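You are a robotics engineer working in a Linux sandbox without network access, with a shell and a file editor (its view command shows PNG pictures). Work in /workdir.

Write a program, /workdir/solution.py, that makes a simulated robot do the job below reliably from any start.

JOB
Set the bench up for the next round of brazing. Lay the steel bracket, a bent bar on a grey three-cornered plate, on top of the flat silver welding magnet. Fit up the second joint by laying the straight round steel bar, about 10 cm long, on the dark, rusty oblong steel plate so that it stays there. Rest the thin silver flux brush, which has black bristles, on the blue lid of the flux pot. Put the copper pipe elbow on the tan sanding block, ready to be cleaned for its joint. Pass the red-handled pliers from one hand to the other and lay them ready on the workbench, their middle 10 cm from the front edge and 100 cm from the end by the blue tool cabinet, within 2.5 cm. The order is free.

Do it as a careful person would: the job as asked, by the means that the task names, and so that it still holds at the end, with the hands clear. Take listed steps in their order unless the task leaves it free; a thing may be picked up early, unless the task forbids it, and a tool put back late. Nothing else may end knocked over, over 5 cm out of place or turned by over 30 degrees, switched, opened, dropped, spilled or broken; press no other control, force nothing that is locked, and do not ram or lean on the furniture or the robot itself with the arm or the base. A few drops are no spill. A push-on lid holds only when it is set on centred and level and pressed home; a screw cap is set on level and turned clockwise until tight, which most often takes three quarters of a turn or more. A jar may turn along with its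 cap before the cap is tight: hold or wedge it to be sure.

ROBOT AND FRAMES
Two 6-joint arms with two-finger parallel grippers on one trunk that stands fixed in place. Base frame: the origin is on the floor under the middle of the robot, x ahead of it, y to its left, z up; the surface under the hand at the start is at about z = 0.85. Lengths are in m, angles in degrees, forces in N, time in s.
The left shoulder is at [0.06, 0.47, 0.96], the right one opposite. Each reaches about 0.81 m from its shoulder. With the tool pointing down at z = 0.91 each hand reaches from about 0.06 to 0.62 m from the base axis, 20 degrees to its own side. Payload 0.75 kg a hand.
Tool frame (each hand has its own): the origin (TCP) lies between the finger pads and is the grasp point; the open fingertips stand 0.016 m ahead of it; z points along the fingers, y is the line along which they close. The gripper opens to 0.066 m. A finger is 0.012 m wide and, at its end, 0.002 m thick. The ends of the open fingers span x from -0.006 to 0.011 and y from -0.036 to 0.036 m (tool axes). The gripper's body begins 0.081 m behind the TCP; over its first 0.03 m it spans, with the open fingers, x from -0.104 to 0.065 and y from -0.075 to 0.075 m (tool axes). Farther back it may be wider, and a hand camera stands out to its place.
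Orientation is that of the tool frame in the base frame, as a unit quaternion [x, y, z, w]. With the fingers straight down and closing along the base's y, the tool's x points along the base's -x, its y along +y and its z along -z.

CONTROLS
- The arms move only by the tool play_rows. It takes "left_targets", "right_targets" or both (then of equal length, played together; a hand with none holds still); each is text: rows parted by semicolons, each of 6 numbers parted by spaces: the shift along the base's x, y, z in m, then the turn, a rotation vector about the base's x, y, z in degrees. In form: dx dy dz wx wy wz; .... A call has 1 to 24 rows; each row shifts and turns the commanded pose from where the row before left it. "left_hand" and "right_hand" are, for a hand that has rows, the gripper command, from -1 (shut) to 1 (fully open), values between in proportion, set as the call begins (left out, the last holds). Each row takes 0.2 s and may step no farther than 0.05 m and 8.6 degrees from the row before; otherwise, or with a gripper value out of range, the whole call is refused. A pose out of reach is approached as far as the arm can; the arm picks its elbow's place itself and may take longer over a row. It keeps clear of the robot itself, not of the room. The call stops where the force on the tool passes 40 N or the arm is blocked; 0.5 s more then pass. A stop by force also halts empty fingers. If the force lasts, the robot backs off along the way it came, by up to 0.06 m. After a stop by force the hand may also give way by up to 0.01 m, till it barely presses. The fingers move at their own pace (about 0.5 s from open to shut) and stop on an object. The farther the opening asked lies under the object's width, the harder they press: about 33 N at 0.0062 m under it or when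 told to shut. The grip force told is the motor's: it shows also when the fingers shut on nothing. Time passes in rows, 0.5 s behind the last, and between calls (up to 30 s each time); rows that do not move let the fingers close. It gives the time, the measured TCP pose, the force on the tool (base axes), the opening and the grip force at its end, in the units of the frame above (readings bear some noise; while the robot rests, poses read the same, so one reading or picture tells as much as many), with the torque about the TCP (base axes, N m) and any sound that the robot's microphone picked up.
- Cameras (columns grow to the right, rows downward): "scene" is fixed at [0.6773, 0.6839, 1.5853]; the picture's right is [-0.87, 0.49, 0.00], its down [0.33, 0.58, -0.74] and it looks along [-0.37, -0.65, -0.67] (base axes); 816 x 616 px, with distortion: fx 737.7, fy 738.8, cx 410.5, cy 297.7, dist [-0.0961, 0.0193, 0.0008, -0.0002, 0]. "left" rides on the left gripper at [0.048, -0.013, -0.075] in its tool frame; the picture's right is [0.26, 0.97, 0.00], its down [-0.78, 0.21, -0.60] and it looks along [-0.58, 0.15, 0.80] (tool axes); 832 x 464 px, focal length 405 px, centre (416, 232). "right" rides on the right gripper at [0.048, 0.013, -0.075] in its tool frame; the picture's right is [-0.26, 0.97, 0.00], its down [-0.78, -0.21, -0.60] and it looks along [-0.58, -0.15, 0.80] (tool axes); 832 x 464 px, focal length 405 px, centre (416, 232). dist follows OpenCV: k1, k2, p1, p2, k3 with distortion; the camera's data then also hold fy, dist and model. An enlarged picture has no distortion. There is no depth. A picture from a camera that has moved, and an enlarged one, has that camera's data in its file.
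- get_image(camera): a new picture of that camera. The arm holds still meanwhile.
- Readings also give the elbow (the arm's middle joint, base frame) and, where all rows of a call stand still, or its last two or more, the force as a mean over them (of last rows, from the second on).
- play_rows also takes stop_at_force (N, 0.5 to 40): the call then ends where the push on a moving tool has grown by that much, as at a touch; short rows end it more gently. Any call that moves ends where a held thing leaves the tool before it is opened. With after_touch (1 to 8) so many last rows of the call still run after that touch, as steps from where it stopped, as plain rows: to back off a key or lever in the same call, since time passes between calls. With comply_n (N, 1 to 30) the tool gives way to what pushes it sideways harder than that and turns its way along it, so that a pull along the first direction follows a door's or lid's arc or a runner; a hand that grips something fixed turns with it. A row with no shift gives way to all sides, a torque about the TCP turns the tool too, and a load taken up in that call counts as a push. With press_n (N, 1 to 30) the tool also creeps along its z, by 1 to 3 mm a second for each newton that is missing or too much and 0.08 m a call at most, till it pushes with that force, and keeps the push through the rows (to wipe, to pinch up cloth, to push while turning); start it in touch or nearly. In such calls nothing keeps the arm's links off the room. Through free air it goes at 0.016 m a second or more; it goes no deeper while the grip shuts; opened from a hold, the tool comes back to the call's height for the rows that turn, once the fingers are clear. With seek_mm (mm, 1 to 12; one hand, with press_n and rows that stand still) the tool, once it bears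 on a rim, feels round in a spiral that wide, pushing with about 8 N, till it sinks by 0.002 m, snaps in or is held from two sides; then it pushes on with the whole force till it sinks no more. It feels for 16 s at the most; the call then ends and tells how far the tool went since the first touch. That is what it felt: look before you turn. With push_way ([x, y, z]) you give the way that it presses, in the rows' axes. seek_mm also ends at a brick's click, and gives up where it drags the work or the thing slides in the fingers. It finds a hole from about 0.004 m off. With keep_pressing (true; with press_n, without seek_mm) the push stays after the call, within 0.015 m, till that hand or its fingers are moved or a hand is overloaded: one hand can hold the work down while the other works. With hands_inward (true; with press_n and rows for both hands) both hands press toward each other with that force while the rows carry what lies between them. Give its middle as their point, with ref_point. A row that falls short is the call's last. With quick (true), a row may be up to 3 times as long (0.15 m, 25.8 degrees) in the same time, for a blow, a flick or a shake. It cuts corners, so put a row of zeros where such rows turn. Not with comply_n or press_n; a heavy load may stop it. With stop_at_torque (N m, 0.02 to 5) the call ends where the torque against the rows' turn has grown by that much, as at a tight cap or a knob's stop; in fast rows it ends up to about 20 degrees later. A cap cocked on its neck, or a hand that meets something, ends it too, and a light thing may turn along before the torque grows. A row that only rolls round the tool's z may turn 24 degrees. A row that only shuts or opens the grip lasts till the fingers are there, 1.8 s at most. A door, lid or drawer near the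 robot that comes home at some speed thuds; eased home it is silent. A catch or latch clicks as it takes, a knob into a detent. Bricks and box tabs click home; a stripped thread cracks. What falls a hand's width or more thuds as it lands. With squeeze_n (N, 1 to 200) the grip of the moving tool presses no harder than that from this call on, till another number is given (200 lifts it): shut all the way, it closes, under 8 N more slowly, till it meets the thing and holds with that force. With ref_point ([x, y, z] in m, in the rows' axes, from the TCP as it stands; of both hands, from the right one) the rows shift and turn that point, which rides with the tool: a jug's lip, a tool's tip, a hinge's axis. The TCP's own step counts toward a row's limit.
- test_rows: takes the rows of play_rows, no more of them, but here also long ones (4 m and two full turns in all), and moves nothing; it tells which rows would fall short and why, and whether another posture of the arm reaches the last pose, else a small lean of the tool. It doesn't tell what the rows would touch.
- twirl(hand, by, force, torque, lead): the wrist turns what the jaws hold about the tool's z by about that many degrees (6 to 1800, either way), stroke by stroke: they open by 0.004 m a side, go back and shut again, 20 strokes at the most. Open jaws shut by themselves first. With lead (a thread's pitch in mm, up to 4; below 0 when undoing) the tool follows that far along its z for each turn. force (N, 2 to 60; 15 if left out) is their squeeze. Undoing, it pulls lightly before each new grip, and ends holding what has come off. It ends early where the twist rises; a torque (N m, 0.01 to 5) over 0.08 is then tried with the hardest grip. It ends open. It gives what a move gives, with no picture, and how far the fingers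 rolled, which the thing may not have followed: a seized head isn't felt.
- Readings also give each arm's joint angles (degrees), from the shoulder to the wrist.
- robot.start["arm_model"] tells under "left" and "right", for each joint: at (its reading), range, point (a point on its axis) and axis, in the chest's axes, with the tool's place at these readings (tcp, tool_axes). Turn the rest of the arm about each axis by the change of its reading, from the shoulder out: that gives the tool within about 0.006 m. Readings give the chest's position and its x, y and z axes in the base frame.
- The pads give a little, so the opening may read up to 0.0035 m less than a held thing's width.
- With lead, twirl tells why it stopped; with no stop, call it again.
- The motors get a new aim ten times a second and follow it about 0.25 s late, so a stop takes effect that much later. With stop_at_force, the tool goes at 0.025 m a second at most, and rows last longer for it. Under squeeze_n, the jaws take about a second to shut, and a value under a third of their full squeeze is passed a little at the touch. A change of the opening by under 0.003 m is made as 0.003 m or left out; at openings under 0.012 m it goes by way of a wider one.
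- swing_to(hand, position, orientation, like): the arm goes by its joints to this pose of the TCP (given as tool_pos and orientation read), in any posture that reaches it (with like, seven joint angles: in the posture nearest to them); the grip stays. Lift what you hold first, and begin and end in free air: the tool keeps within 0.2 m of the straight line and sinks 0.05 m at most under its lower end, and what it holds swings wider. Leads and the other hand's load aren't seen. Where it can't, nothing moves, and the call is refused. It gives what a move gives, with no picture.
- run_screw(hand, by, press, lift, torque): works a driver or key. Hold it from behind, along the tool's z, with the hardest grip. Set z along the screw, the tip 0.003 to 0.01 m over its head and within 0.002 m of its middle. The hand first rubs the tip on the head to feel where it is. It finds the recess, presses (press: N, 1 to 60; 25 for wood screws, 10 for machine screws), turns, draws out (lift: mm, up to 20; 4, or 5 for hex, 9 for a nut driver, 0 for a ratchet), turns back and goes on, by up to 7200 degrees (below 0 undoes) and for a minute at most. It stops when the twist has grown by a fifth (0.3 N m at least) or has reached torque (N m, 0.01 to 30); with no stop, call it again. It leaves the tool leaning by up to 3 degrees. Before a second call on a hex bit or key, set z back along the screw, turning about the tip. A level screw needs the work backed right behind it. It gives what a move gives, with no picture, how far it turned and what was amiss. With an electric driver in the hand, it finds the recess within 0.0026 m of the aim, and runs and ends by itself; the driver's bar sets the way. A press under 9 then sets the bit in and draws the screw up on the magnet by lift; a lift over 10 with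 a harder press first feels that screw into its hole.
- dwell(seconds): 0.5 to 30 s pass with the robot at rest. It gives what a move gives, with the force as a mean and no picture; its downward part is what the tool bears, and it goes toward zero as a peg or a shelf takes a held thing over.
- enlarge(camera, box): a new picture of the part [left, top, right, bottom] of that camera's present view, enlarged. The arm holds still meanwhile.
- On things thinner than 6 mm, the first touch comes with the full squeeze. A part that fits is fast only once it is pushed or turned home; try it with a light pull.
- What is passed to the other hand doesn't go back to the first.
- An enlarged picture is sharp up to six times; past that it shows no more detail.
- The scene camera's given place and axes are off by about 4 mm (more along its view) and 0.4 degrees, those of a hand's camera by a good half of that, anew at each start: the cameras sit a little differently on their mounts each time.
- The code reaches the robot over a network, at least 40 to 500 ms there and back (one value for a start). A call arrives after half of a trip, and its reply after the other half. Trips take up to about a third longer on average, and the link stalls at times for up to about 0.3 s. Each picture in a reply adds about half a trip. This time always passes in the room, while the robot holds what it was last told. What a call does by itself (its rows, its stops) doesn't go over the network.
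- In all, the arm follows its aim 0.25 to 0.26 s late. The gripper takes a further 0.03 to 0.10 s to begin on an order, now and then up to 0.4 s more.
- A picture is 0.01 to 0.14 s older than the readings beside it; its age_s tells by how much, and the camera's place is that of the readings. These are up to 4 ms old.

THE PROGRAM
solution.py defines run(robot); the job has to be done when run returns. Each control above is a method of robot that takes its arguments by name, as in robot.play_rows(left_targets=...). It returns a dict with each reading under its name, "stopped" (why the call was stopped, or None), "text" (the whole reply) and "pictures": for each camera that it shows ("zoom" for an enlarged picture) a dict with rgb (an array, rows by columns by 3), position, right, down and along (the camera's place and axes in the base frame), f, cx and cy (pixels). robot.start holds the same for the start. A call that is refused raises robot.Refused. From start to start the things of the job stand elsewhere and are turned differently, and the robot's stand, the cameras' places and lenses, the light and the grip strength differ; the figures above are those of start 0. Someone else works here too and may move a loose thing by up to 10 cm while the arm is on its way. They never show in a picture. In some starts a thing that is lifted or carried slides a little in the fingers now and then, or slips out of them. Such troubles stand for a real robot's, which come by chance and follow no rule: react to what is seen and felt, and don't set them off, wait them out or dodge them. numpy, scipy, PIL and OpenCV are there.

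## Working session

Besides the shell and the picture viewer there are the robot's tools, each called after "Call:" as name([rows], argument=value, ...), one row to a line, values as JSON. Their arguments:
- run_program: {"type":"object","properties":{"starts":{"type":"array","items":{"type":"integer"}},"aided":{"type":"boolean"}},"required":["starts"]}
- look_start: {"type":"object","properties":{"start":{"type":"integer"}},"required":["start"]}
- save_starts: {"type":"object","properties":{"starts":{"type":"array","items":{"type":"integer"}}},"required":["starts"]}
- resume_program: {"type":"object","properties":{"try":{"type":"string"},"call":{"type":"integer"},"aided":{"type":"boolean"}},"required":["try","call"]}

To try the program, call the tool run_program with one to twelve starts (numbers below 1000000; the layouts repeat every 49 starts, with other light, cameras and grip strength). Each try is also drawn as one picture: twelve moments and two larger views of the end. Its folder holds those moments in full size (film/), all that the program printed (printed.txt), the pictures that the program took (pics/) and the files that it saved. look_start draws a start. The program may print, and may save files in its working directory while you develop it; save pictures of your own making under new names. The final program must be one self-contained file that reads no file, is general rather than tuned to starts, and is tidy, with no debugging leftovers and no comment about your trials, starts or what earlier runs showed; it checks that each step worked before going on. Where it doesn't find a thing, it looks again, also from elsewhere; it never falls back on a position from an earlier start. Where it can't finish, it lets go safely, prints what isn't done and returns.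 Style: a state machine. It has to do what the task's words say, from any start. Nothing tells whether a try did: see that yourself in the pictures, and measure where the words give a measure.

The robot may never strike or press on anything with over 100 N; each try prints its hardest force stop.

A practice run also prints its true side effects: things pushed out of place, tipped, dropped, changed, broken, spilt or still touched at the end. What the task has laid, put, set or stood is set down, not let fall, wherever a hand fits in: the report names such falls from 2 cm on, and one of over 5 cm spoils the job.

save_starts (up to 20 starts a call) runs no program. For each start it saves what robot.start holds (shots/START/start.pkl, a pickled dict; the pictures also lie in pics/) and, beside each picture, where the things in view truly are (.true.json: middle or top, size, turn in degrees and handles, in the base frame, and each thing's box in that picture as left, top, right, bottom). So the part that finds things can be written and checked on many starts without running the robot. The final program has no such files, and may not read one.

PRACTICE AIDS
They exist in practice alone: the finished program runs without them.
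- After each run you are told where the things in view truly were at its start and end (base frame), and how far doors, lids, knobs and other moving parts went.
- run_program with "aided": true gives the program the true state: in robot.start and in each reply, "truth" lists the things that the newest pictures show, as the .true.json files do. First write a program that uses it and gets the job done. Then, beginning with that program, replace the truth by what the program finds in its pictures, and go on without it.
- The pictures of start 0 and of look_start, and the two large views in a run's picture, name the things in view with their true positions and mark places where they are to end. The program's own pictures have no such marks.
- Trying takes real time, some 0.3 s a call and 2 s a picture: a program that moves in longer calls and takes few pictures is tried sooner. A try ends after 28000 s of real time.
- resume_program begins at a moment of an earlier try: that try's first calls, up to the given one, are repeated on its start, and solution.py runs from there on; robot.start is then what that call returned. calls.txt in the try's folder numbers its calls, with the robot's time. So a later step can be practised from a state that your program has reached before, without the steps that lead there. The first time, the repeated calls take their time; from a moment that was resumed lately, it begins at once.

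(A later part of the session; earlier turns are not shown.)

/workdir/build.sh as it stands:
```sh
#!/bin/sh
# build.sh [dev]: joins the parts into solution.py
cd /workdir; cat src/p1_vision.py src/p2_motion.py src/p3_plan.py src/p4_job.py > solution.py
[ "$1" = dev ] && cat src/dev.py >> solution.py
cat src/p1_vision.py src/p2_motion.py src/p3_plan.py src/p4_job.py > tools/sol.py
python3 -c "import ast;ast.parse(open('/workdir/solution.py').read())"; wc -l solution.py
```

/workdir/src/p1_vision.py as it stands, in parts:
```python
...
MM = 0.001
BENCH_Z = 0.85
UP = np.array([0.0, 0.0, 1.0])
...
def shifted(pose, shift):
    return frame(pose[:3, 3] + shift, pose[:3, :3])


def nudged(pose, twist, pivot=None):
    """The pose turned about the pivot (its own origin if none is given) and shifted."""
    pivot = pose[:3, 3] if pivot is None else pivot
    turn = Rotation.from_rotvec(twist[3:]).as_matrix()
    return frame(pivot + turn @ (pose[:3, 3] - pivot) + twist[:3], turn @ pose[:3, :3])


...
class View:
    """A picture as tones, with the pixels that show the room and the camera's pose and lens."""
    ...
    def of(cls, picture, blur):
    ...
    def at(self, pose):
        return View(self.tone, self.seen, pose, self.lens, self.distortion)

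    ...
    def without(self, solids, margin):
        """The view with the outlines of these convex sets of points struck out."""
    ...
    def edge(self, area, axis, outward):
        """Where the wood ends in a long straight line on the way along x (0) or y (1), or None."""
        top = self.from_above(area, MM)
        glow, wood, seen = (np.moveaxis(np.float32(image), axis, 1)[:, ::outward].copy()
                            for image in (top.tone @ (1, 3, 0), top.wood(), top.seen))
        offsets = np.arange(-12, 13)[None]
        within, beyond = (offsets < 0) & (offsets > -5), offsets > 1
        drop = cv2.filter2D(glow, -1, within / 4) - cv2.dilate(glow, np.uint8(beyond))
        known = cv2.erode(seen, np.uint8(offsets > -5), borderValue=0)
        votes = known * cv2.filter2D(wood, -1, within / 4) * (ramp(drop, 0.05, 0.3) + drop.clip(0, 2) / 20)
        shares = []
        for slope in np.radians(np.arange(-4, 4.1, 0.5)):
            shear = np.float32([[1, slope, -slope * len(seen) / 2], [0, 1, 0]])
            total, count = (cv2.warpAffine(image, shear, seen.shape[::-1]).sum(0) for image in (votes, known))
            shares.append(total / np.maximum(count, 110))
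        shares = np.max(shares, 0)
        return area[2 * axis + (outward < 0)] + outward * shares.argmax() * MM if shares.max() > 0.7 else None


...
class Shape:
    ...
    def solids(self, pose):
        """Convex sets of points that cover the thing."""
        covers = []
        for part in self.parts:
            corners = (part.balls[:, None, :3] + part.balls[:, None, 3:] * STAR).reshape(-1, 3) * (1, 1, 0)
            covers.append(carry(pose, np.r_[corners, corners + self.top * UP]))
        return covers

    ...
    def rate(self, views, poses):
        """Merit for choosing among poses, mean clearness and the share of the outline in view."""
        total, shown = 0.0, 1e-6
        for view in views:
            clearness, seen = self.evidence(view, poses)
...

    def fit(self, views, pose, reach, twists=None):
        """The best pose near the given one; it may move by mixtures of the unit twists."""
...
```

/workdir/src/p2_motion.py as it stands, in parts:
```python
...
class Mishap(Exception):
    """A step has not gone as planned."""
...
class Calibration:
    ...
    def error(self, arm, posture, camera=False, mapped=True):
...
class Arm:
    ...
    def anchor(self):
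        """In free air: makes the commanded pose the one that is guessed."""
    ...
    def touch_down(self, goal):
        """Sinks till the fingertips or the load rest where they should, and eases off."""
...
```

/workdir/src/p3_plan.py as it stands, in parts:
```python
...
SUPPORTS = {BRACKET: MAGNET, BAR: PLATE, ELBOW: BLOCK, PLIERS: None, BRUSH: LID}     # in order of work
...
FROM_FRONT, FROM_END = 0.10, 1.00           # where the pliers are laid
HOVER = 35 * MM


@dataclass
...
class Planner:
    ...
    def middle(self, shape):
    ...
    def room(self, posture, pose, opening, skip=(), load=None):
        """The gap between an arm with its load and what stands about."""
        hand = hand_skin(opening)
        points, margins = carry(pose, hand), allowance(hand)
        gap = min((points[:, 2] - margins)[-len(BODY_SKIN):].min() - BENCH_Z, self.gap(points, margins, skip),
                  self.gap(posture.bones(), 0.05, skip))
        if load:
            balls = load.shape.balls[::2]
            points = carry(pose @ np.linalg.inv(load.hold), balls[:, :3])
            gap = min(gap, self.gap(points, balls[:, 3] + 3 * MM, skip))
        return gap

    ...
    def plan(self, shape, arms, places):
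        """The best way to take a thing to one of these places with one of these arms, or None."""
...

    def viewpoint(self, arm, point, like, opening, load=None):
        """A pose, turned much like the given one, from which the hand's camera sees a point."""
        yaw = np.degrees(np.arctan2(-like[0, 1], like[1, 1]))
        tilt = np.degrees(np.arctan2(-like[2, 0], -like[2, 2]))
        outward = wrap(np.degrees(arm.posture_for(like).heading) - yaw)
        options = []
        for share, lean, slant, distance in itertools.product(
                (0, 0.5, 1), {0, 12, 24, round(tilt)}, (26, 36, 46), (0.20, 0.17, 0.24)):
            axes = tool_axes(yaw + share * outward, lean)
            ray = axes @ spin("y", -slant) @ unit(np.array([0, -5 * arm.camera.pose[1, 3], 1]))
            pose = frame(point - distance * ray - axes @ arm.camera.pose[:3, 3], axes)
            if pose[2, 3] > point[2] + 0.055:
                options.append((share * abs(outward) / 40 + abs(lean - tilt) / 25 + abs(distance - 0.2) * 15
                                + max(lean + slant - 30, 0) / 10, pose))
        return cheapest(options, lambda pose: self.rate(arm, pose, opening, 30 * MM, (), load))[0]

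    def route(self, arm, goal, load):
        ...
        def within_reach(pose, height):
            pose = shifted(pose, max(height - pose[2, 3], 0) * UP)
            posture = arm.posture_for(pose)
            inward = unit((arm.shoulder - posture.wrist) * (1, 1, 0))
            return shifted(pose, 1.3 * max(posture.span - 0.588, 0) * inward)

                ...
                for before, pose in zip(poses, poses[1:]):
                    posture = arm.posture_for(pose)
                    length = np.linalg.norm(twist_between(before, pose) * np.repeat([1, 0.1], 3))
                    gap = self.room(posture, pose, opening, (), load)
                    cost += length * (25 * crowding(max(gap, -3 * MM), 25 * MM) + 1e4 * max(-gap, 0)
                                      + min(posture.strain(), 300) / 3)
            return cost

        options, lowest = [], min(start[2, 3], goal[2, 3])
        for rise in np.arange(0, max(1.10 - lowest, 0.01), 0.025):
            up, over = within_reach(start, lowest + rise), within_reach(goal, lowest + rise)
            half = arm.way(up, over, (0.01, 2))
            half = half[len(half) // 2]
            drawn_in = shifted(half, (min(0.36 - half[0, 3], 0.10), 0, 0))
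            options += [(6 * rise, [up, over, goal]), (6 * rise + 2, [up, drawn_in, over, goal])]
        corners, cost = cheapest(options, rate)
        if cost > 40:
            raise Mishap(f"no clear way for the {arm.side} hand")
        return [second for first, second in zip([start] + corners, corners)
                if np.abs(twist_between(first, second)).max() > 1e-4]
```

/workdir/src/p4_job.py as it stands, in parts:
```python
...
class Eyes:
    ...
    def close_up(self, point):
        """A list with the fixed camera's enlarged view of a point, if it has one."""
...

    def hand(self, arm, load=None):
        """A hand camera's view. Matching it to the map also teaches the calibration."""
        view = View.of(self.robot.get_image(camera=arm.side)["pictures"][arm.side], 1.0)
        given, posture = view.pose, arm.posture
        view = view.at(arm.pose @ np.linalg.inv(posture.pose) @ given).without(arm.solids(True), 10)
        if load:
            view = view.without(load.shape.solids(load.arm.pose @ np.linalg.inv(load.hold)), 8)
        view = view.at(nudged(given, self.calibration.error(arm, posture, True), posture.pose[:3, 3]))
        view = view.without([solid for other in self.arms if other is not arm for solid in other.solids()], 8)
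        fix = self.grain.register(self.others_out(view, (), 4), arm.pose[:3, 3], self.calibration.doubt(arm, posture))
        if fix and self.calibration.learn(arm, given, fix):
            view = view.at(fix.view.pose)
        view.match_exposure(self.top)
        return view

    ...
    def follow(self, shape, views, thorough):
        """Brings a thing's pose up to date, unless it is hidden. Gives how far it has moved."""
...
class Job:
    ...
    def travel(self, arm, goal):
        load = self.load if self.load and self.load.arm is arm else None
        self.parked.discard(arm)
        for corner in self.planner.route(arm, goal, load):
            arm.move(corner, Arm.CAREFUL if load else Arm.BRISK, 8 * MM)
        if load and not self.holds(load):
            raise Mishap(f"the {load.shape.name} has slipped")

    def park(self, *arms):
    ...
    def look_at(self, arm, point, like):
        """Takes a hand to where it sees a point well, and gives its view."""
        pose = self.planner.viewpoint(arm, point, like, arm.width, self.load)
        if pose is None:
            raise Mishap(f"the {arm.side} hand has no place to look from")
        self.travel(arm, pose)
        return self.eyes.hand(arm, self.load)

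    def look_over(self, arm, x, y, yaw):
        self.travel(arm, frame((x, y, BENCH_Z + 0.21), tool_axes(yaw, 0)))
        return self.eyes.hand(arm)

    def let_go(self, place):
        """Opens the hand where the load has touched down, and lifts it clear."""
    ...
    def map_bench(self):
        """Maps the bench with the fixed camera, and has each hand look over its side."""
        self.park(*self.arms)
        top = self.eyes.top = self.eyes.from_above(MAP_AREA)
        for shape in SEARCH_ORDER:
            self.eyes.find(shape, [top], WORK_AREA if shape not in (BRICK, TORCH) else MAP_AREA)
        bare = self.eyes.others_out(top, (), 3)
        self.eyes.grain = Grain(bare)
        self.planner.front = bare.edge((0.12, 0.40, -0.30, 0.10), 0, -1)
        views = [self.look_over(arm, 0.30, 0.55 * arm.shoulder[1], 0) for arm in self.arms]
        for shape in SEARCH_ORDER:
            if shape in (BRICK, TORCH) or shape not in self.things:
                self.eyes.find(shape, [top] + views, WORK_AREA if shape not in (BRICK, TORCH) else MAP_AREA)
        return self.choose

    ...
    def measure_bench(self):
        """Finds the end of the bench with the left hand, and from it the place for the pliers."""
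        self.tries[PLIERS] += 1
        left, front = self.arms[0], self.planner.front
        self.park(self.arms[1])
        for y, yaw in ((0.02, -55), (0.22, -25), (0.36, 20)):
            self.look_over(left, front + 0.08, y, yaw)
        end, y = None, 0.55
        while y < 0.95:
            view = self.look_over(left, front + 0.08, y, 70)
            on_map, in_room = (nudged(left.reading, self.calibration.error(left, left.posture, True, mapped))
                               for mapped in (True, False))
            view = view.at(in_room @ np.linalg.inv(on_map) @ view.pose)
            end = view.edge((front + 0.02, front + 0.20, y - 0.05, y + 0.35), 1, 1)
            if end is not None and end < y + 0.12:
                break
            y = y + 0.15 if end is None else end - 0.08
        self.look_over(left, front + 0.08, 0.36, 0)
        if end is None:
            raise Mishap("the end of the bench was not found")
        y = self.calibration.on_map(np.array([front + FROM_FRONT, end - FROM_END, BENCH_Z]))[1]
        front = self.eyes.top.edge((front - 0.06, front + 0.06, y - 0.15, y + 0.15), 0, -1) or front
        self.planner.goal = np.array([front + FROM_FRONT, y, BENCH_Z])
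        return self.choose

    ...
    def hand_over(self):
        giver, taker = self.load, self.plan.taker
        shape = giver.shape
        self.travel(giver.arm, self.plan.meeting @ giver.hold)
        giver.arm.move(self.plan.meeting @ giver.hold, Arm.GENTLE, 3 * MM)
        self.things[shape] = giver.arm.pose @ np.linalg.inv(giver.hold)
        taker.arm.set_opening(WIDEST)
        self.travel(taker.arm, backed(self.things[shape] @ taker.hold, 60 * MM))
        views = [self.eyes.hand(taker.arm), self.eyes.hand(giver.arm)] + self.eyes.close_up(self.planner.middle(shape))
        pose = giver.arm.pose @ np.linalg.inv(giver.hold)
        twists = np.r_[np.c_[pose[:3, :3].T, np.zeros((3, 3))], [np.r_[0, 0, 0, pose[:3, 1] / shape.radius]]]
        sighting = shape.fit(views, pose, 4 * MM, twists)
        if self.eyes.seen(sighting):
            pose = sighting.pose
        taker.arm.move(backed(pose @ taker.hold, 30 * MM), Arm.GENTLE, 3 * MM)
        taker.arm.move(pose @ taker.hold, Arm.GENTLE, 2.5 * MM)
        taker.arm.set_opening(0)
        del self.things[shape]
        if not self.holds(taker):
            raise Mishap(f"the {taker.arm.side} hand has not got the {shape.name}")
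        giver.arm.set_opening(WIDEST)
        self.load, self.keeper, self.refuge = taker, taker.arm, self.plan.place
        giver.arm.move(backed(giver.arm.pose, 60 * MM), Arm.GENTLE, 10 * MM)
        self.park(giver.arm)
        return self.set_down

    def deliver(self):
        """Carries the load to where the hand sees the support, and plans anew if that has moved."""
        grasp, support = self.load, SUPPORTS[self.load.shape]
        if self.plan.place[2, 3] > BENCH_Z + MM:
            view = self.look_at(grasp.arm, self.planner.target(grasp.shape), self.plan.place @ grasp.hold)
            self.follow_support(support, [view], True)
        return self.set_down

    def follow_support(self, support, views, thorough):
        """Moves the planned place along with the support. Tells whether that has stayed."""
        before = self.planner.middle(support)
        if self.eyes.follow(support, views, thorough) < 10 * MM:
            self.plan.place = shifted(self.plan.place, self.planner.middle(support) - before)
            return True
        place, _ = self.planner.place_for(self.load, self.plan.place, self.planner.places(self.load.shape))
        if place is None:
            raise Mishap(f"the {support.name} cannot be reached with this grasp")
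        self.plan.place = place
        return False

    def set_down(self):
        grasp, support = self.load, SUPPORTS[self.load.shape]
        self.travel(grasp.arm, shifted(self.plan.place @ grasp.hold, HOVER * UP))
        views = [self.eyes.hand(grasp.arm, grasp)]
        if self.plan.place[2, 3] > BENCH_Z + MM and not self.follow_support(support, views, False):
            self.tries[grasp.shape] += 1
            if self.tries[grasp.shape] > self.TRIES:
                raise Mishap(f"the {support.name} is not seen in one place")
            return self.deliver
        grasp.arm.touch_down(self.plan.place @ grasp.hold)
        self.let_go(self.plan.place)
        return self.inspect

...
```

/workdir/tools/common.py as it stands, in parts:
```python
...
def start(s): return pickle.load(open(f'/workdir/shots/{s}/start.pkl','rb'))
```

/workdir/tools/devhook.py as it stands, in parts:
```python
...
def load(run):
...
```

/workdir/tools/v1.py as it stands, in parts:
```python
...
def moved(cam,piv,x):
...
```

```bash
cd /workdir && python3 - <<'E'
def sub(p,old,new,n=1):
    s=open(p).read(); assert s.count(old)>=1,(p,old); open(p,'w').write(s.replace(old,new))
def between(p,a,b,new):
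    s=open(p).read(); i=s.index(a); j=s.index(b,i); open(p,'w').write(s[:i]+new+s[j:])
V,M,P,J=['src/'+x for x in('p1_vision.py','p2_motion.py','p3_plan.py','p4_job.py')]
sub(V,"drop = cv2.filter2D(glow, -1, within / 4) - cv2.dilate(glow, np.uint8(beyond))","drop = (cv2.filter2D(glow, -1, within / 4) - cv2.dilate(glow, np.uint8(beyond))).clip(0, 2)")
sub(V,"drop.clip(0, 2) / 20","drop / 20")
sub(P,"posture.span - 0.588","posture.span - 0.575")
sub(P,'''        options, lowest = [], min(start[2, 3], goal[2, 3])
        for rise in np.arange(0, max(1.10 - lowest, 0.01), 0.025):
''','''        options, lowest = [], min(start[2, 3], goal[2, 3])
        if np.linalg.norm((goal - start)[:2, 3]) > 0.07:
            lowest = max(lowest, CRUISE)
        for rise in np.arange(0, max(1.10 - lowest, 0.01), 0.025):
''')
sub(P,"HOVER = 35 * MM\n","HOVER = 35 * MM\nCRUISE = BENCH_Z + 0.085                    # a hand on its way clears any loose thing at this height\n")
sub(P,"def viewpoint(self, arm, point, like, opening, load=None):","def viewpoint(self, arm, point, like):")
sub(P,"self.rate(arm, pose, opening, 30 * MM, (), load))[0]","self.rate(arm, pose, arm.width, 30 * MM))[0]")
sub(J,"self.planner.viewpoint(arm, point, like, arm.width, self.load)","self.planner.viewpoint(arm, point, like)")
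sub(J,"return self.eyes.hand(arm, self.load)\n","return self.eyes.hand(arm)\n")
sub(J,"bare.edge((0.12, 0.40, -0.30, 0.10), 0, -1)","bare.edge((0.12, 0.36, -0.35, 0.15), 0, -1)")
sub(J,'''        self.parked.discard(arm)
''','''        self.parked.discard(arm)
        if arm.pose[2, 3] > CRUISE + 0.04:
            arm.anchor()
''')
between(J,"        end, y = None, 0.55\n","        y = self.calibration.on_map",'''        for y in np.arange(0.55, 0.90, 0.10):
            view = self.look_over(left, front + 0.05, y, 75)
            on_map, in_room = (nudged(left.reading, self.calibration.error(left, left.posture, True, mapped))
                               for mapped in (True, False))
            view = view.at(in_room @ np.linalg.inv(on_map) @ view.pose)
            end = view.edge((front + 0.01, front + 0.16, y - 0.08, y + 0.15), 1, 1)
            if end and not view.edge((front - 0.04, front + 0.04, end + 0.01, end + 0.13), 0, -1):
                break
        else:
            raise Mishap("the end of the bench was not found")
''')
between(J,"    def deliver(self):","    def follow_support",'''    def deliver(self):
        """Carries the load over its place, and plans anew if the support has moved."""
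        grasp, support = self.load, SUPPORTS[self.load.shape]
        for _ in range(4):
            self.travel(grasp.arm, shifted(self.plan.place @ grasp.hold, HOVER * UP))
            views = [self.eyes.hand(grasp.arm)] + self.eyes.close_up(self.plan.place[:3, 3])
            self.follow_load(views)
            if self.plan.place[2, 3] < BENCH_Z + MM or self.follow_support(support, views):
                return self.set_down
        raise Mishap(f"the {support.name} is not seen in one place")

    def follow_load(self, views):
        """Notes how the load lies in the hand."""
        grasp = self.load
        pose = grasp.arm.pose @ np.linalg.inv(grasp.hold)
        twists = np.r_[np.c_[pose[:3, :3].T, np.zeros((3, 3))], [np.r_[0, 0, 0, grasp.arm.pose[:3, 1] / grasp.shape.radius]]]
        sighting = grasp.shape.fit(views, pose, 4 * MM, twists)

''')
sub(J,"    def follow_support(self, support, views, thorough):","    def follow_support(self, support, views):")
sub(J,'''        before = self.planner.middle(support)
        if self.eyes.follow(support, views, thorough) < 10 * MM:''','''        before = self.planner.middle(support)
        held = self.load.shape.solids(self.load.arm.pose @ np.linalg.inv(self.load.hold))
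        if self.eyes.follow(support, [view.without(held, 3) for view in views], True) < 10 * MM:''')
between(J,"    def set_down(self):","        self.let_go(self.plan.place)",'''    def set_down(self):
        self.load.arm.touch_down(self.plan.place @ self.load.hold)
''')
sub(J,"        self.park(giver.arm)\n        return self.set_down","        self.park(giver.arm)\n        return self.deliver")
between(J,"    def hand(self, arm, load=None):","        view = View.of(self.robot.get_image(camera=arm.side)",'''    def hand(self, arm):
        """A hand camera's view. Matching it to the map also teaches the calibration."""
''')
sub(J,'''        if load:
            view = view.without(load.shape.solids(load.arm.pose @ np.linalg.inv(load.hold)), 8)
''','')
E
./build.sh dev; cd tools; time python3 t_plan.py $(seq 0 39) 2>&1 | cut -c1-260
```

```text
1673 solution.py
0  | cket 1.8 r g0 t-12 l0 o24 r112 |  bar 0.4 l g0 t0 l0 o26 r29 | lbow 6.2 l g0 t34 l0 o52 r-19 | iers 1.9 r g0 t-24 l0 o66 r-139 > l g2 t-34 l0 o50 r-133 h45 d24 | rush 0.2 l g0 t12 l0 o26 r51 4s
1  | cket 2.7 r g0 t0 l0 o24 r-70 |  bar 0.0 l g0 t0 l0 o26 r75 | lbow 2.2 l g1 t12 l0 o44 r-16 | iers 2.1 r g2 t-12 l0 o50 r13 > l g1 t42 l0 o66 r-47 h45 d28 | rush 0.1 l g0 t0 l0 o26 r-10 4s
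2  | cket 3.8 r g0 t12 l0 o24 r-67 |  bar 0.3 l g0 t0 l0 o26 r-13 | lbow 1.2 l g1 t12 l0 o44 r69 | iers 2.1 r g2 t-12 l0 o50 r33 > l g1 t-34 l0 o66 r126 h45 d23 | rush 0.0 l g0 t0 l0 o26 r28 6s
3  | cket 2.2 r g0 t0 l0 o24 r-138 |  bar 0.4 l g0 t0 l0 o26 r-42 | lbow 6.6 l g0 t42 l0 o52 r18 | iers 3.2 r g2 t-12 l0 o50 r-2 > l g1 t42 l0 o66 r-23 h45 d28 | rush 0.0 r g0 t0 l0 o26 r-72 3s
4  | cket 2.5 r g0 t0 l0 o24 r-5 |  bar 0.0 l g0 t0 l0 o26 r52 | lbow 5.9 l g1 t42 l0 o44 r-99 | iers 2.1 r g2 t-12 l0 o50 r13 > l g1 t42 l0 o66 r-47 h45 d28 | rush 0.2 r g0 t12 l0 o26 r-9 5s
5  | cket 1.6 r g0 t0 l0 o24 r-13 |  bar 0.3 l g0 t0 l0 o26 r-20 | lbow 1.8 l g2 t24 l0 o44 r38 | iers 2.1 r g2 t-12 l0 o50 r17 > l g1 t42 l0 o66 r-47 h45 d28 | rush 0.2 l g0 t0 l0 o26 r-30 5s
6  | cket 7.9 r g2 t42 l0 o24 r-105 |  bar 0.2 l g0 t0 l0 o26 r-18 | lbow 6.4 l g1 t42 l0 o44 r-61 | iers 2.8 r g1 t42 l0 o66 r54 > l g2 t-12 l0 o50 r-120 h45 d28 | rush 0.8 l g0 t-24 l0 o26 r-116 8s
7  | ? |  bar 0.1 l g0 t0 l0 o26 r117 | lbow 2.2 l g1 t12 l0 o44 r-114 | iers NONE | rush 0.0 l g0 t0 l0 o26 r28 2s
8  | cket 3.4 r g0 t34 l0 o24 r-108 |  bar 0.3 l g0 t0 l0 o26 r-118 | lbow 3.7 l g1 t34 l0 o44 r20 | iers 1.8 r g0 t-24 l0 o66 r-141 > l g2 t-34 l0 o50 r-97 h45 d24 | rush 0.6 l g0 t-12 l0 o26 r-112 8s
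9  | cket 1.8 r g0 t0 l0 o24 r85 |  bar 0.3 l g0 t0 l0 o26 r-41 | lbow 3.4 l g1 t34 l0 o44 r27 | iers 2.9 r g2 t0 l0 o50 r0 > l g1 t49 l0 o66 r-66 h45 d20 | rush 0.7 r g0 t12 l0 o26 r-43 4s
10  | cket 6.1 r g1 t-34 l0 o26 r-72 |  bar 0.2 l g0 t0 l0 o26 r60 | lbow 5.0 l g2 t42 l0 o44 r-69 | iers 1.8 r g1 t-24 l0 o66 r-146 > l g2 t-24 l0 o50 r-117 h45 d24 | rush 0.9 l g0 t24 l0 o26 r-46 7s
11  | cket 2.3 r g0 t0 l0 o24 r20 |  bar 0.0 l g0 t0 l0 o26 r2 | lbow 3.2 l g1 t34 l0 o44 r-45 | iers 2.1 r g2 t-12 l0 o50 r25 > l g1 t42 l0 o66 r-47 h45 d28 | rush 0.9 r g0 t24 l0 o26 r-32 5s
12  | cket 2.5 r g0 t0 l0 o24 r-132 |  bar 0.2 l g0 t0 l0 o26 r115 | relay 10.7 (16.6) l g2 t42 l0 o44 r69 | lbow 5.0 r g1 t42 l0 o44 r-146 | iers 3.6 r g0 t-24 l0 o66 r-158 > l g2 t42 l0 o50 r-4 h45 d37 | rush 0.8 r g0 t24 l0 o26 r-21 13s
13  | cket 5.9 r g1 t42 l0 o26 r-126 |  bar 0.4 l g0 t12 l0 o26 r-49 | lbow 5.9 l g2 t42 l0 o44 r47 | iers 2.6 r g0 t-34 l0 o66 r-139 > l g2 t-24 l0 o50 r-117 h45 d24 | rush 1.0 l g0 t24 l0 o26 r-56 8s
14  | cket 1.8 r g0 t0 l0 o24 r88 |  bar 0.2 l g0 t0 l0 o26 r-90 | lbow 3.0 l g1 t24 l0 o44 r-94 | iers 2.1 r g2 t-12 l0 o50 r1 > l g1 t42 l0 o66 r-47 h45 d28 | rush 0.4 r g0 t12 l0 o26 r66 4s
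15  | cket 2.6 r g0 t-12 l0 o24 r-106 |  bar 0.3 l g0 t0 l0 o26 r32 | lbow 3.7 l g1 t34 l0 o44 r-107 | iers 2.1 r g2 t-12 l0 o50 r20 > l g1 t42 l0 o66 r-47 h45 d28 | rush 1.9 r g0 t34 l0 o26 r90 5s
16  | cket 1.6 r g0 t0 l0 o24 r97 |  bar 0.4 l g0 t-12 l0 o26 r-113 | lbow 6.1 l g0 t42 l0 o52 r-107 | iers 3.2 r g2 t-12 l0 o50 r6 > l g1 t42 l0 o66 r-23 h45 d28 | rush 0.2 r g0 t0 l0 o26 r-23 4s
17  | cket 5.4 r g2 t34 l0 o24 r92 |  bar 0.2 l g0 t0 l0 o26 r-74 | lbow 9.2 l g0 t34 l0 o52 r-58 | iers 2.0 r g1 t-24 l0 o66 r-144 > l g2 t-24 l0 o50 r135 h45 d24 | rush 0.9 l g0 t-24 l0 o26 r-116 6s
18  | cket 1.7 r g0 t0 l0 o24 r103 |  bar 0.1 l g0 t0 l0 o26 r30 | lbow 4.4 l g0 t-24 l0 o52 r93 | iers 2.3 r g1 t-24 l0 o66 r-147 > l g2 t34 l0 o50 r30 h45 d31 | rush 0.2 l g0 t12 l0 o26 r15 4s
19  | cket 4.1 r g1 t24 l0 o26 r-1 |  bar 0.1 l g0 t0 l0 o26 r2 | lbow 6.4 l g0 t42 l0 o52 r97 | iers 1.9 r g1 t-24 l0 o66 r-144 > l g2 t-24 l0 o50 r-117 h45 d24 | rush 0.4 l g0 t12 l0 o26 r-5 6s
20  | cket 2.2 r g0 t0 l0 o24 r-134 |  bar 0.1 l g0 t0 l0 o26 r-5 | relay 8.4 (15.7) l g0 t0 l0 o52 r-44 | lbow 4.0 r g2 t34 l0 o44 r18 | iers 2.9 r g1 t24 l0 o66 r7 > l g2 t-34 l0 o50 r143 h45 d23 | rush 2.8 l g1 t34 l0 o26 r46 13s
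21  | cket 3.3 r g0 t34 l0 o24 r-116 |  bar 0.1 l g0 t0 l0 o26 r-16 | lbow 2.5 l g2 t34 l0 o44 r64 | iers 1.8 r g1 t-24 l0 o66 r-136 > l g2 t-24 l0 o50 r-117 h45 d24 | rush 0.7 l g0 t12 l0 o26 r-99 8s
22  | cket 4.6 r g1 t34 l0 o26 r-89 |  bar 0.1 l g0 t0 l0 o26 r59 | lbow 4.5 l g2 t42 l0 o44 r-99 | iers 1.8 r g1 t-24 l0 o66 r-144 > l g2 t-24 l0 o50 r-117 h45 d24 | rush 1.4 l g0 t24 l0 o26 r108 7s
23  | cket 4.2 r g0 t-24 l0 o24 r-133 |  bar 0.2 l g0 t0 l0 o26 r110 | lbow 3.6 l g2 t34 l0 o44 r13 | iers 1.8 r g1 t-24 l0 o66 r-115 > l g2 t-24 l0 o50 r-117 h45 d24 | rush 0.5 l g0 t12 l0 o26 r-39 14s
24  | cket 2.9 r g0 t-24 l0 o24 r-127 |  bar 0.1 l g0 t0 l0 o26 r98 | lbow 2.2 l g2 t24 l0 o44 r93 | iers 1.8 r g1 t-24 l0 o66 r-146 > l g2 t-24 l0 o50 r-117 h45 d24 | rush 0.2 l g0 t-12 l0 o26 r-122 9s
25  | cket 3.5 r g0 t-24 l0 o24 r-22 |  bar 0.0 l g0 t0 l0 o26 r28 | lbow 6.5 l g0 t42 l0 o52 r-116 | iers 1.8 r g0 t-24 l0 o66 r-137 > l g2 t-34 l0 o50 r-133 h45 d24 | rush 1.1 l g0 t24 l0 o26 r-79 8s
26  | cket 2.1 r g0 t0 l0 o24 r35 |  bar 0.3 l g0 t0 l0 o26 r47 | lbow 3.8 l g2 t34 l0 o44 r74 | iers 2.5 r g1 t24 l0 o66 r23 > l g2 t-34 l0 o50 r-144 h45 d23 | rush 0.9 r g0 t24 l0 o26 r63 3s
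27  | cket 6.2 r g1 t42 l0 o26 r92 |  bar 0.1 l g0 t0 l0 o26 r-128 | lbow 6.7 l g2 t42 l0 o44 r92 | iers 1.9 r g0 t-34 l0 o66 r-140 > l g2 t-24 l0 o50 r-117 h45 d24 | rush 1.1 l g0 t24 l0 o26 r-5 6s
28  | cket 1.7 r g0 t0 l0 o24 r90 |  bar 0.3 l g0 t0 l0 o26 r-55 | lbow 7.1 l g0 t42 l0 o52 r101 | iers 3.7 r g1 t24 l0 o66 r10 > l g2 t49 l0 o50 r-56 h45 d23 | rush 0.4 r g0 t12 l0 o26 r47 5s
29  | cket 1.8 r g0 t0 l0 o24 r87 |  bar 0.4 l g0 t0 l0 o26 r23 | lbow 4.9 l g2 t34 l0 o44 r52 | iers 2.7 r g2 t0 l0 o50 r0 > l g1 t49 l0 o66 r-73 h45 d20 | rush 0.2 r g0 t12 l0 o26 r-14 3s
30  | cket 3.2 r g0 t-12 l0 o24 r-2 |  bar 0.4 l g0 t0 l0 o26 r-25 | relay 8.5 (17.7) l g1 t24 l0 o44 r-25 | lbow 3.9 r g1 t42 l0 o44 r96 | iers 3.6 r g0 t-12 l0 o66 r-156 > l g2 t49 l0 o50 r65 h45 d30 | rush 1.9 l g0 t34 l0 o26 r81 11s
31  | cket 6.8 r g0 t-34 l0 o24 r-2 |  bar 0.0 l g0 t0 l0 o26 r-40 | lbow 6.0 l g1 t42 l0 o44 r76 | iers 2.0 r g1 t-34 l0 o66 r-137 > l g2 t-12 l0 o50 r-139 h45 d23 | rush 1.1 l g0 t24 l0 o26 r-92 5s
32  | cket 2.2 r g0 t0 l0 o24 r31 |  bar 0.2 l g0 t0 l0 o26 r54 | relay 9.1 (13.9) l g0 t-24 l0 o52 r-131 | lbow 2.6 r g2 t24 l0 o44 r-85 | iers 3.1 r g2 t-12 l0 o50 r-2 > l g1 t42 l0 o66 r-2 h45 d28 | rush 0.3 r g0 t12 l0 o26 r37 13s
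33  | cket 2.2 r g0 t0 l0 o24 r44 |  bar 0.0 l g0 t0 l0 o26 r-57 | lbow 1.8 l g2 t24 l0 o44 r70 | iers 2.1 r g2 t-12 l0 o50 r23 > l g1 t42 l0 o66 r-47 h45 d28 | rush 0.0 l g0 t0 l0 o26 r12 4s
34  | cket 2.9 r g0 t0 l0 o24 r-57 |  bar 0.5 l g0 t0 l0 o26 r-98 | lbow 1.6 l g2 t12 l0 o44 r49 | iers 1.6 r g2 t-12 l0 o50 r13 > l g1 t-34 l0 o66 r126 h45 d23 | rush 0.1 l g0 t0 l0 o26 r28 4s
35  | cket 4.8 r g0 t34 l0 o24 r69 |  bar 0.1 l g0 t0 l0 o26 r11 | lbow 3.7 l g2 t42 l0 o44 r56 | iers 1.9 r g0 t-34 l0 o66 r-137 > l g2 t-24 l0 o50 r-117 h45 d24 | rush 0.8 l g0 t24 l0 o26 r-27 5s
36  | cket 2.2 r g0 t0 l0 o24 r39 |  bar 0.4 l g0 t0 l0 o26 r32 | lbow 4.8 l g1 t34 l0 o44 r30 | iers 3.6 r g1 t24 l0 o66 r4 > l g2 t49 l0 o50 r-74 h45 d23 | rush 0.8 r g0 t24 l0 o26 r-32 3s
37  | cket 2.3 r g0 t0 l0 o24 r16 |  bar 0.1 l g0 t0 l0 o26 r103 | lbow 2.7 l g2 t34 l0 o44 r44 | iers 2.4 r g0 t-24 l0 o66 r-152 > l g2 t-34 l0 o50 r-144 h45 d24 | rush 0.8 r g0 t24 l0 o26 r-20 3s
38  | cket 7.0 r g1 t34 l0 o26 r-56 |  bar 0.0 l g0 t0 l0 o26 r-36 | lbow 7.3 l g1 t42 l0 o44 r17 | iers 1.8 r g1 t-24 l0 o66 r-147 > l g2 t-24 l0 o50 r-117 h45 d24 | rush 1.1 l g0 t24 l0 o26 r9 6s
39  | cket 9.1 r g0 t34 l0 o24 r-88 |  bar 0.4 l g0 t-12 l0 o26 r91 | lbow 9.3 l g1 t49 l0 o44 r107 | iers 1.8 r g1 t-24 l0 o66 r-119 > l g2 t-24 l0 o50 r-117 h45 d24 | rush 2.3 l g0 t24 l0 o26 r18 7s
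real	4m10.167s
user	4m10.042s
sys	0m0.194s
```

Call:
run_program(starts=[0,1], aided=true)

```text
start 0: the program ran to its end; ended at 371 s after 247 calls; force stops 0; side effects: none; picture: runs/010_start0/film.png
truly, at the start (base frame, m): brazed steel bracket middle [0.373, -0.078, 0.855], turned -91.0 degrees; welding magnet top top [0.49, -0.073, 0.871], turned -120.0 degrees; round steel bar middle [0.275, 0.272, 0.853], turned 108.0 degrees; rusty steel plate middle [0.391, 0.318, 0.851], turned 18.0 degrees; flux brush middle [0.327, 0.124, 0.854], turned -93.0 degrees; flux pot lid middle [0.43, 0.087, 0.893], turned -90.0 degrees; copper elbow middle [0.473, 0.175, 0.862], turned 106.0 degrees; sanding block middle [0.581, 0.072, 0.865], turned -157.0 degrees; pliers middle [0.568, -0.257, 0.858], turned 0.0 degrees; workbench top top [0.65, -0.05, 0.85], turned -90.0 degrees; welding magnet middle [0.494, -0.076, 0.861], turned -90.0 degrees; flux pot middle [0.43, 0.087, 0.873], turned -90.0 degrees; short bar offcut middle [0.645, 0.152, 0.853], turned -28.0 degrees
truly, at the end (base frame, m): brazed steel bracket middle [0.479, -0.082, 0.876], turned -100.0 degrees; welding magnet top top [0.492, -0.072, 0.871], turned -120.0 degrees; round steel bar middle [0.388, 0.318, 0.856], turned 156.0 degrees; rusty steel plate middle [0.389, 0.312, 0.851], turned 18.0 degrees; flux brush middle [0.419, 0.083, 0.903], turned -95.0 degrees; flux pot lid middle [0.42, 0.088, 0.893], turned -90.0 degrees; copper elbow middle [0.578, 0.063, 0.892], turned 57.0 degrees; sanding block middle [0.577, 0.061, 0.865], turned -156.0 degrees; pliers middle [0.358, -0.147, 0.858], turned 89.0 degrees; workbench top top [0.65, -0.05, 0.85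], turned -90.0 degrees; flux pot middle [0.42, 0.088, 0.873], turned -90.0 degrees
truly, parts that move: gas knob turns from 0 (shut) to 180 (open) degrees: 0 at the start, 0 to 0 on the way, 0 at the end
pick: the fingers closed to 23 mm, not on the copper elbow
The bench is set up.
goal [ 0.352  -0.1427  0.85  ] calls 247

start 1: the program ran to its end; ended at 389 s after 266 calls; force stops 0; side effects: none; picture: runs/010_start1/film.png
truly, at the start (base frame, m): brazed steel bracket middle [0.251, -0.123, 0.855], turned 108.0 degrees; welding magnet top top [0.44, -0.087, 0.871], turned -120.0 degrees; round steel bar middle [0.289, 0.323, 0.853], turned -108.0 degrees; rusty steel plate middle [0.422, 0.317, 0.851], turned -136.0 degrees; flux brush middle [0.246, 0.06, 0.854], turned -55.0 degrees; flux pot lid middle [0.38, 0.073, 0.893], turned -90.0 degrees; copper elbow middle [0.529, 0.262, 0.862], turned 80.0 degrees; sanding block middle [0.461, 0.078, 0.865], turned -95.0 degrees; pliers middle [0.396, -0.365, 0.858], turned 0.0 degrees; workbench top top [0.6, -0.1, 0.85], turned -90.0 degrees; welding magnet middle [0.444, -0.09, 0.861], turned -90.0 degrees; flux pot middle [0.38, 0.073, 0.873], turned -90.0 degrees; steel strip middle [0.617, 0.263, 0.915], turned -96.0 degrees; short bar offcut middle [0.595, 0.138, 0.853], turned -28.0 degrees; steel strip middle [0.615, 0.358, 0.915], turned -85.0 degrees; fire brick middle [0.64, 0.313, 0.882], turned -86.0 degrees
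truly, at the end (base frame, m): brazed steel bracket middle [0.434, -0.094, 0.876], turned -99.0 degrees; welding magnet top top [0.44, -0.087, 0.871], turned -120.0 degrees; round steel bar middle [0.414, 0.318, 0.856], turned -106.0 degrees; rusty steel plate middle [0.419, 0.318, 0.851], turned -137.0 degrees; flux brush middle [0.374, 0.072, 0.903], turned -75.0 degrees; flux pot lid middle [0.371, 0.071, 0.893], turned -89.0 degrees; copper elbow middle [0.455, 0.071, 0.892], turned -115.0 degrees; sanding block middle [0.451, 0.08, 0.865], turned -94.0 degrees; pliers middle [0.302, -0.204, 0.858], turned -48.0 degrees; workbench top top [0.6, -0.1, 0.85], turned -90.0 degrees; flux pot middle [0.371, 0.071, 0.873], turned -89.0 degrees; welding magnet middle [0.444, -0.09, 0.861], turned -90.0 degrees
truly, parts that move: gas knob turns from 0 (shut) to 180 (open) degrees: 0 at the start, 0 to 0 on the way, 0 at the end; igniter button slides from 0 (shut) to 6 (open) mm: -0 at the start, -0 to -0 on the way, -0 at the end
approach: the copper elbow is not where it was
hand_over: the right arm stopped: stopped in row 3 (right hand): the held thing left the tool; the commanded pose is now the measured one
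The bench is set up.
goal [ 0.298  -0.2044  0.85  ] calls 266
```

```bash
cd /workdir && grep -v "reg doubt\|learn" runs/010_start0/log.txt | cut -c1-150; cp runs/010_start0/solution.py /tmp/sol010.py
```

```text
0| == map_bench t=0 cpu=0
13|   search flux pot c0.83 s1.00 m0.53 (430.2 90.4 0.0 y-4)
13|   search sanding block c0.73 s1.00 m0.43 (581.4 77.4 0.0 y23)
13|   search pliers c0.77 s1.00 m0.47 (568.0 -242.7 0.0 y-0)
13|   search welding magnet c0.76 s1.00 m0.46 (493.5 -71.7 0.0 y-90)
13|   search fire brick c0.74 s0.49 m0.21 (690.0 330.0 0.0 y94)
13|   search gas torch c0.68 s0.72 m0.27 (719.9 -445.5 0.0 y0)
13|   search steel plate c0.79 s1.00 m0.49 (390.4 320.1 0.0 y18)
13|   search bracket c0.71 s1.00 m0.41 (373.9 -72.3 0.0 y-91)
13|   search copper elbow c0.68 s1.00 m0.38 (474.0 178.7 0.0 y105)
13|   search copper elbow c0.47 s1.00 m0.17 (549.7 111.2 30.0 y168)
13|   search flux brush c0.80 s1.00 m0.50 (326.2 125.9 0.0 y-93)
13|   search round bar c0.78 s1.00 m0.48 (273.4 274.2 0.0 y109)
13|   search round bar c0.55 s1.00 m0.25 (382.2 355.9 3.0 y18)
13|  edge 0.252
17|   again fire brick c0.65 s1.07 d0.6
17|   search fire brick c0.65 s1.07 m0.38 (689.5 330.0 0.0 y94)
17|   again gas torch c0.56 s1.44 d2.5
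17|   search gas torch c0.56 s1.44 m0.38 (721.4 -444.1 0.0 y-2)
17| front 0.252
17| == choose t=31 cpu=24
17| plan bracket 1.7 r g0 t-12 l0 o24 > None (484.6 -74.0 21.0 y-100)
17| == approach t=31 cpu=25
21|   again bracket c0.73 s0.95 d0.9
21|   again bracket c0.73 s0.95 d0.9
21|   search bracket c0.73 s0.95 m0.41 (373.3 -72.6 0.0 y-90)
21|   search bracket c0.66 s0.20 m0.07 (470.0 7.9 21.0 y-5)
21|  follow bracket moved 1.3 (373.3 -72.6 0.0 y-90)
21| == pick t=46 cpu=26
24|   again bracket c0.70 s0.46 d1.7
24|  follow bracket moved 1.9 (371.7 -71.9 0.0 y-91)
31|  touch r off -1.5 0.4 -0.6 / -0.0 0.4 -0.3 F [-4.9, -3.2, 4.3] calls 7
32|  grip r 0 -> 5.3 33.0
33| == deliver t=62 cpu=26
38|  inhand bracket c0.66 s0.74 3.7 -3.4 -1.2 / -0.1 0.1 0.0
38|   again welding magnet c0.79 s0.49 d1.1
38|   again welding magnet c0.79 s0.49 d1.1
38|   search welding magnet c0.79 s0.49 m0.24 (492.5 -72.5 0.0 y-90)
38|  follow welding magnet moved 1.9 (492.7 -72.5 0.0 y-90)
38| == set_down t=66 cpu=28
45|  touch r off -0.4 0.8 0.8 / 0.6 0.1 -0.3 F [-3.0, -0.9, 5.6] calls 7
47| == inspect t=79 cpu=28
52|   again bracket c0.65 s1.86 d3.6
52|   again bracket c0.65 s1.86 d3.6
52|   search bracket c0.65 s1.86 m0.64 (480.9 -77.2 21.0 y-100)
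52|  follow bracket moved 4.5 (481.0 -77.1 21.0 y-100)
52| == survey t=88 cpu=30
53| == choose t=88 cpu=30
53| plan round bar 0.4 l g0 t0 l0 o26 > None (390.4 320.1 3.0 y158)
53| == approach t=88 cpu=31
56|   again round bar c0.79 s1.00 d2.0
56|   again round bar c0.79 s1.00 d2.0
56|   search round bar c0.79 s1.00 m0.49 (275.0 273.1 0.0 y109)
56|   search round bar c0.53 s1.00 m0.23 (376.8 354.5 3.0 y18)
56|  follow round bar moved 2.4 (275.1 273.0 0.0 y108)
56| == pick t=94 cpu=31
59|   again round bar c0.75 s0.82 d2.3
59|  follow round bar moved 2.3 (276.6 271.4 0.0 y109)
65|  touch l off -0.9 0.4 1.2 / -0.0 -0.2 0.8 F [2.0, -3.7, 13.0] calls 6
66|  grip l 0 -> 4.8 33.2
67| == deliver t=108 cpu=31
72|  inhand round bar c0.70 s0.50 1.2 -1.3 -3.1 / 0.0 6.5 -0.0
72|   again steel plate c0.80 s0.80 d1.9
72|   again steel plate c0.80 s0.80 d1.9
72|   search steel plate c0.81 s0.77 m0.40 (390.8 320.8 0.0 y18)
72|  follow steel plate moved 2.9 (391.1 321.8 0.0 y19)
72| == set_down t=114 cpu=32
78|  touch l off 1.0 0.7 1.2 / 0.5 -0.3 -0.4 F [-1.7, 0.2, 5.7] calls 6
80| == inspect t=126 cpu=32
85|   again round bar c0.65 s2.00 d5.2
85|   again round bar c0.65 s2.00 d5.2
85|   search round bar c0.79 s1.08 m0.53 (399.8 282.5 0.0 y17)
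85|   search round bar c0.56 s2.00 m0.51 (376.4 348.2 3.0 y18)
85|  follow round bar moved 11.7 (394.1 317.5 3.0 y151)
85| == survey t=131 cpu=34
86| == choose t=131 cpu=34
86| plan copper elbow 6.5 l g0 t34 l0 o52 > None (580.8 76.1 30.0 y113)
86| == approach t=131 cpu=35
89|   again copper elbow c0.76 s1.00 d1.9
89|   again copper elbow c0.76 s1.00 d1.9
89|   search copper elbow c0.76 s1.00 m0.46 (472.6 177.6 0.0 y106)
89|   search copper elbow c0.42 s1.00 m0.12 (542.9 116.9 30.0 y173)
89|  follow copper elbow moved 2.5 (472.6 177.6 0.0 y106)
89| == pick t=138 cpu=35
93|   again copper elbow c0.69 s0.81 d0.9
93|  follow copper elbow moved 4.9 (473.4 177.1 0.0 y100)
99|  touch l off 0.5 0.5 1.3 / 0.2 -0.4 -0.2 F [-1.5, 2.3, 8.1] calls 6
100|  grip l 0 -> 23.2 33.2
100| !! MISHAP the fingers closed to 23 mm, not on the copper elbow
100| == recover t=151 cpu=36
102| == survey t=156 cpu=36
105| == choose t=160 cpu=36
105| plan copper elbow 6.6 l g0 t24 l0 o52 > None (580.6 76.2 30.0 y103)
105| == approach t=160 cpu=37
108|   again copper elbow c0.68 s1.00 d3.1
108|   again copper elbow c0.68 s1.00 d3.1
108|   search copper elbow c0.77 s1.00 m0.47 (477.5 169.2 0.0 y61)
108|   search copper elbow c0.44 s1.00 m0.14 (542.5 118.5 30.0 y172)
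108|  follow copper elbow moved 34.0 (477.5 169.2 0.0 y61)
108| == choose t=166 cpu=38
108| plan copper elbow 4.7 l g1 t24 l0 o44 > None (580.0 76.9 30.0 y63)
108| == approach t=166 cpu=38
111|   again copper elbow c0.77 s1.00 d0.2
111|   again copper elbow c0.77 s1.00 d0.2
111|   search copper elbow c0.77 s1.00 m0.47 (477.4 169.1 0.0 y62)
111|  follow copper elbow moved 0.7 (477.3 169.2 0.0 y62)
111| == pick t=170 cpu=39
115|   again copper elbow c0.82 s0.81 d0.8
115|  follow copper elbow moved 1.8 (476.6 169.5 0.0 y60)
121|  touch l off 1.3 -0.4 1.3 / -0.2 0.1 0.4 F [-4.5, 1.9, 10.5] calls 6
122|  grip l 0 -> 23.8 32.9
123| == deliver t=185 cpu=39
128|  inhand copper elbow c0.70 s0.50 4.3 -1.2 -4.3 / -3.6 -0.0 0.0
128|   again sanding block c0.64 s0.85 d0.8
128|   again sanding block c0.64 s0.85 d0.8
128|   search sanding block c0.64 s0.85 m0.29 (581.2 76.7 0.0 y23)
128|  follow sanding block moved 1.0 (581.1 76.6 0.0 y23)
128| == set_down t=190 cpu=40
137|  touch l off 3.6 -0.1 0.7 / -0.4 -0.7 0.3 F [0.7, -0.8, 6.4] calls 9
139| == inspect t=205 cpu=40
144|   again copper elbow c0.73 s2.00 d7.6
144|   again copper elbow c0.73 s2.00 d7.6
144|   search copper elbow c0.57 s1.00 m0.27 (590.6 25.2 0.0 y163)
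144|   search copper elbow c0.74 s2.00 m0.87 (578.2 65.7 30.0 y57)
144|  follow copper elbow moved 14.6 (578.2 65.7 30.0 y57)
144| == survey t=212 cpu=42
145| == choose t=212 cpu=42
145| == measure_bench t=212 cpu=42
156|  edge 0.645
156|  edge 0.244
158|  edge None
160|  edge 0.853
160|  edge None
160|  edge 0.252
160| goal [ 0.352      -0.14266798  0.85      ] scene err [-0.3  0.1 -0.4 -0.4  0.7  0.5]
160| == choose t=232 cpu=46
160| plan pliers 1.8 r g0 t-24 l0 o66 > l g2 t-34 l0 o50 (348.0 -142.7 0.0 y90)
160| == approach t=232 cpu=47
164|   again pliers c0.81 s0.91 d0.5
164|   again pliers c0.81 s0.91 d0.5
164|   search pliers c0.81 s0.91 m0.46 (567.3 -243.2 0.0 y1)
164|  follow pliers moved 2.0 (567.3 -243.2 0.0 y1)
164| == pick t=245 cpu=48
167|   again pliers c0.82 s0.75 d1.3
167|  follow pliers moved 2.1 (568.5 -242.8 0.0 y1)
175|  touch r off 0.8 -0.7 -1.3 / 0.2 -0.1 -0.3 F [5.9, 5.4, 11.9] calls 8
176|  grip r 0 -> 52.4 33.4
177| == hand_over t=260 cpu=49
187|  inhand pliers c0.76 s0.98 -4.4 4.5 -5.1 / -0.0 4.3 0.0
190|  grip l 0 -> 21.0 32.6
193| == deliver t=298 cpu=50
196|  inhand pliers c0.69 s0.14 2.2 4.5 2.0 / -0.0 -0.6 -0.0
196| == set_down t=299 cpu=50
203|  touch l off 1.8 -0.1 -0.1 / -0.6 -0.1 0.5 F [-2.1, 2.9, 3.3] calls 7
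205| == inspect t=311 cpu=50
212|   again pliers c0.79 s1.82 d2.6
212|   again pliers c0.79 s1.82 d2.6
212|   search pliers c0.79 s1.82 m0.90 (350.6 -142.5 0.0 y90)
212|  follow pliers moved 3.5 (350.6 -142.4 0.0 y89)
212| == survey t=321 cpu=52
213| == choose t=321 cpu=52
213| plan flux brush 0.2 l g0 t0 l0 o26 > None (430.0 88.4 49.0 y-94)
213| == approach t=321 cpu=52
216|   again flux brush c0.80 s0.89 d2.5
216|   again flux brush c0.80 s0.89 d2.5
216|   search flux brush c0.80 s0.89 m0.45 (326.7 128.4 0.0 y-92)
216|  follow flux brush moved 3.1 (326.7 128.4 0.0 y-92)
216| == pick t=330 cpu=53
219|   again flux brush c0.81 s0.71 d0.5
219|  follow flux brush moved 0.6 (326.4 128.9 0.0 y-92)
225|  touch l off -1.3 0.1 1.3 / 0.1 -0.0 0.4 F [-4.3, 3.6, 4.8] calls 6
226|  grip l 0 -> 5.7 33.3
227| == deliver t=344 cpu=53
231|  inhand flux brush c0.73 s0.47 -3.9 -2.0 -4.6 / 0.0 3.4 0.0
231|   again flux pot c0.80 s0.96 d0.0
231|   again flux pot c0.80 s0.96 d0.0
231|   search flux pot c0.80 s0.96 m0.48 (430.2 90.4 0.0 y-0)
231|  follow flux pot moved 0.1 (430.2 90.4 0.0 y-4)
231| == set_down t=348 cpu=54
237|  touch l off -0.9 -1.3 1.1 / -0.1 -0.3 0.1 F [-10.7, 13.1, 1.9] calls 6
239| == inspect t=360 cpu=54
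246|   again flux brush c0.72 s1.83 d11.3
246|   again flux brush c0.72 s1.83 d11.3
246|   search flux brush c0.57 s0.53 m0.15 (401.4 21.5 0.0 y78)
246|   search flux brush c0.72 s1.83 m0.77 (418.6 84.5 49.0 y-94)
246|  follow flux brush moved 12.6 (418.6 84.5 49.0 y-94)
246| == survey t=370 cpu=56
247| == choose t=370 cpu=56
247| == finish t=370 cpu=56
```

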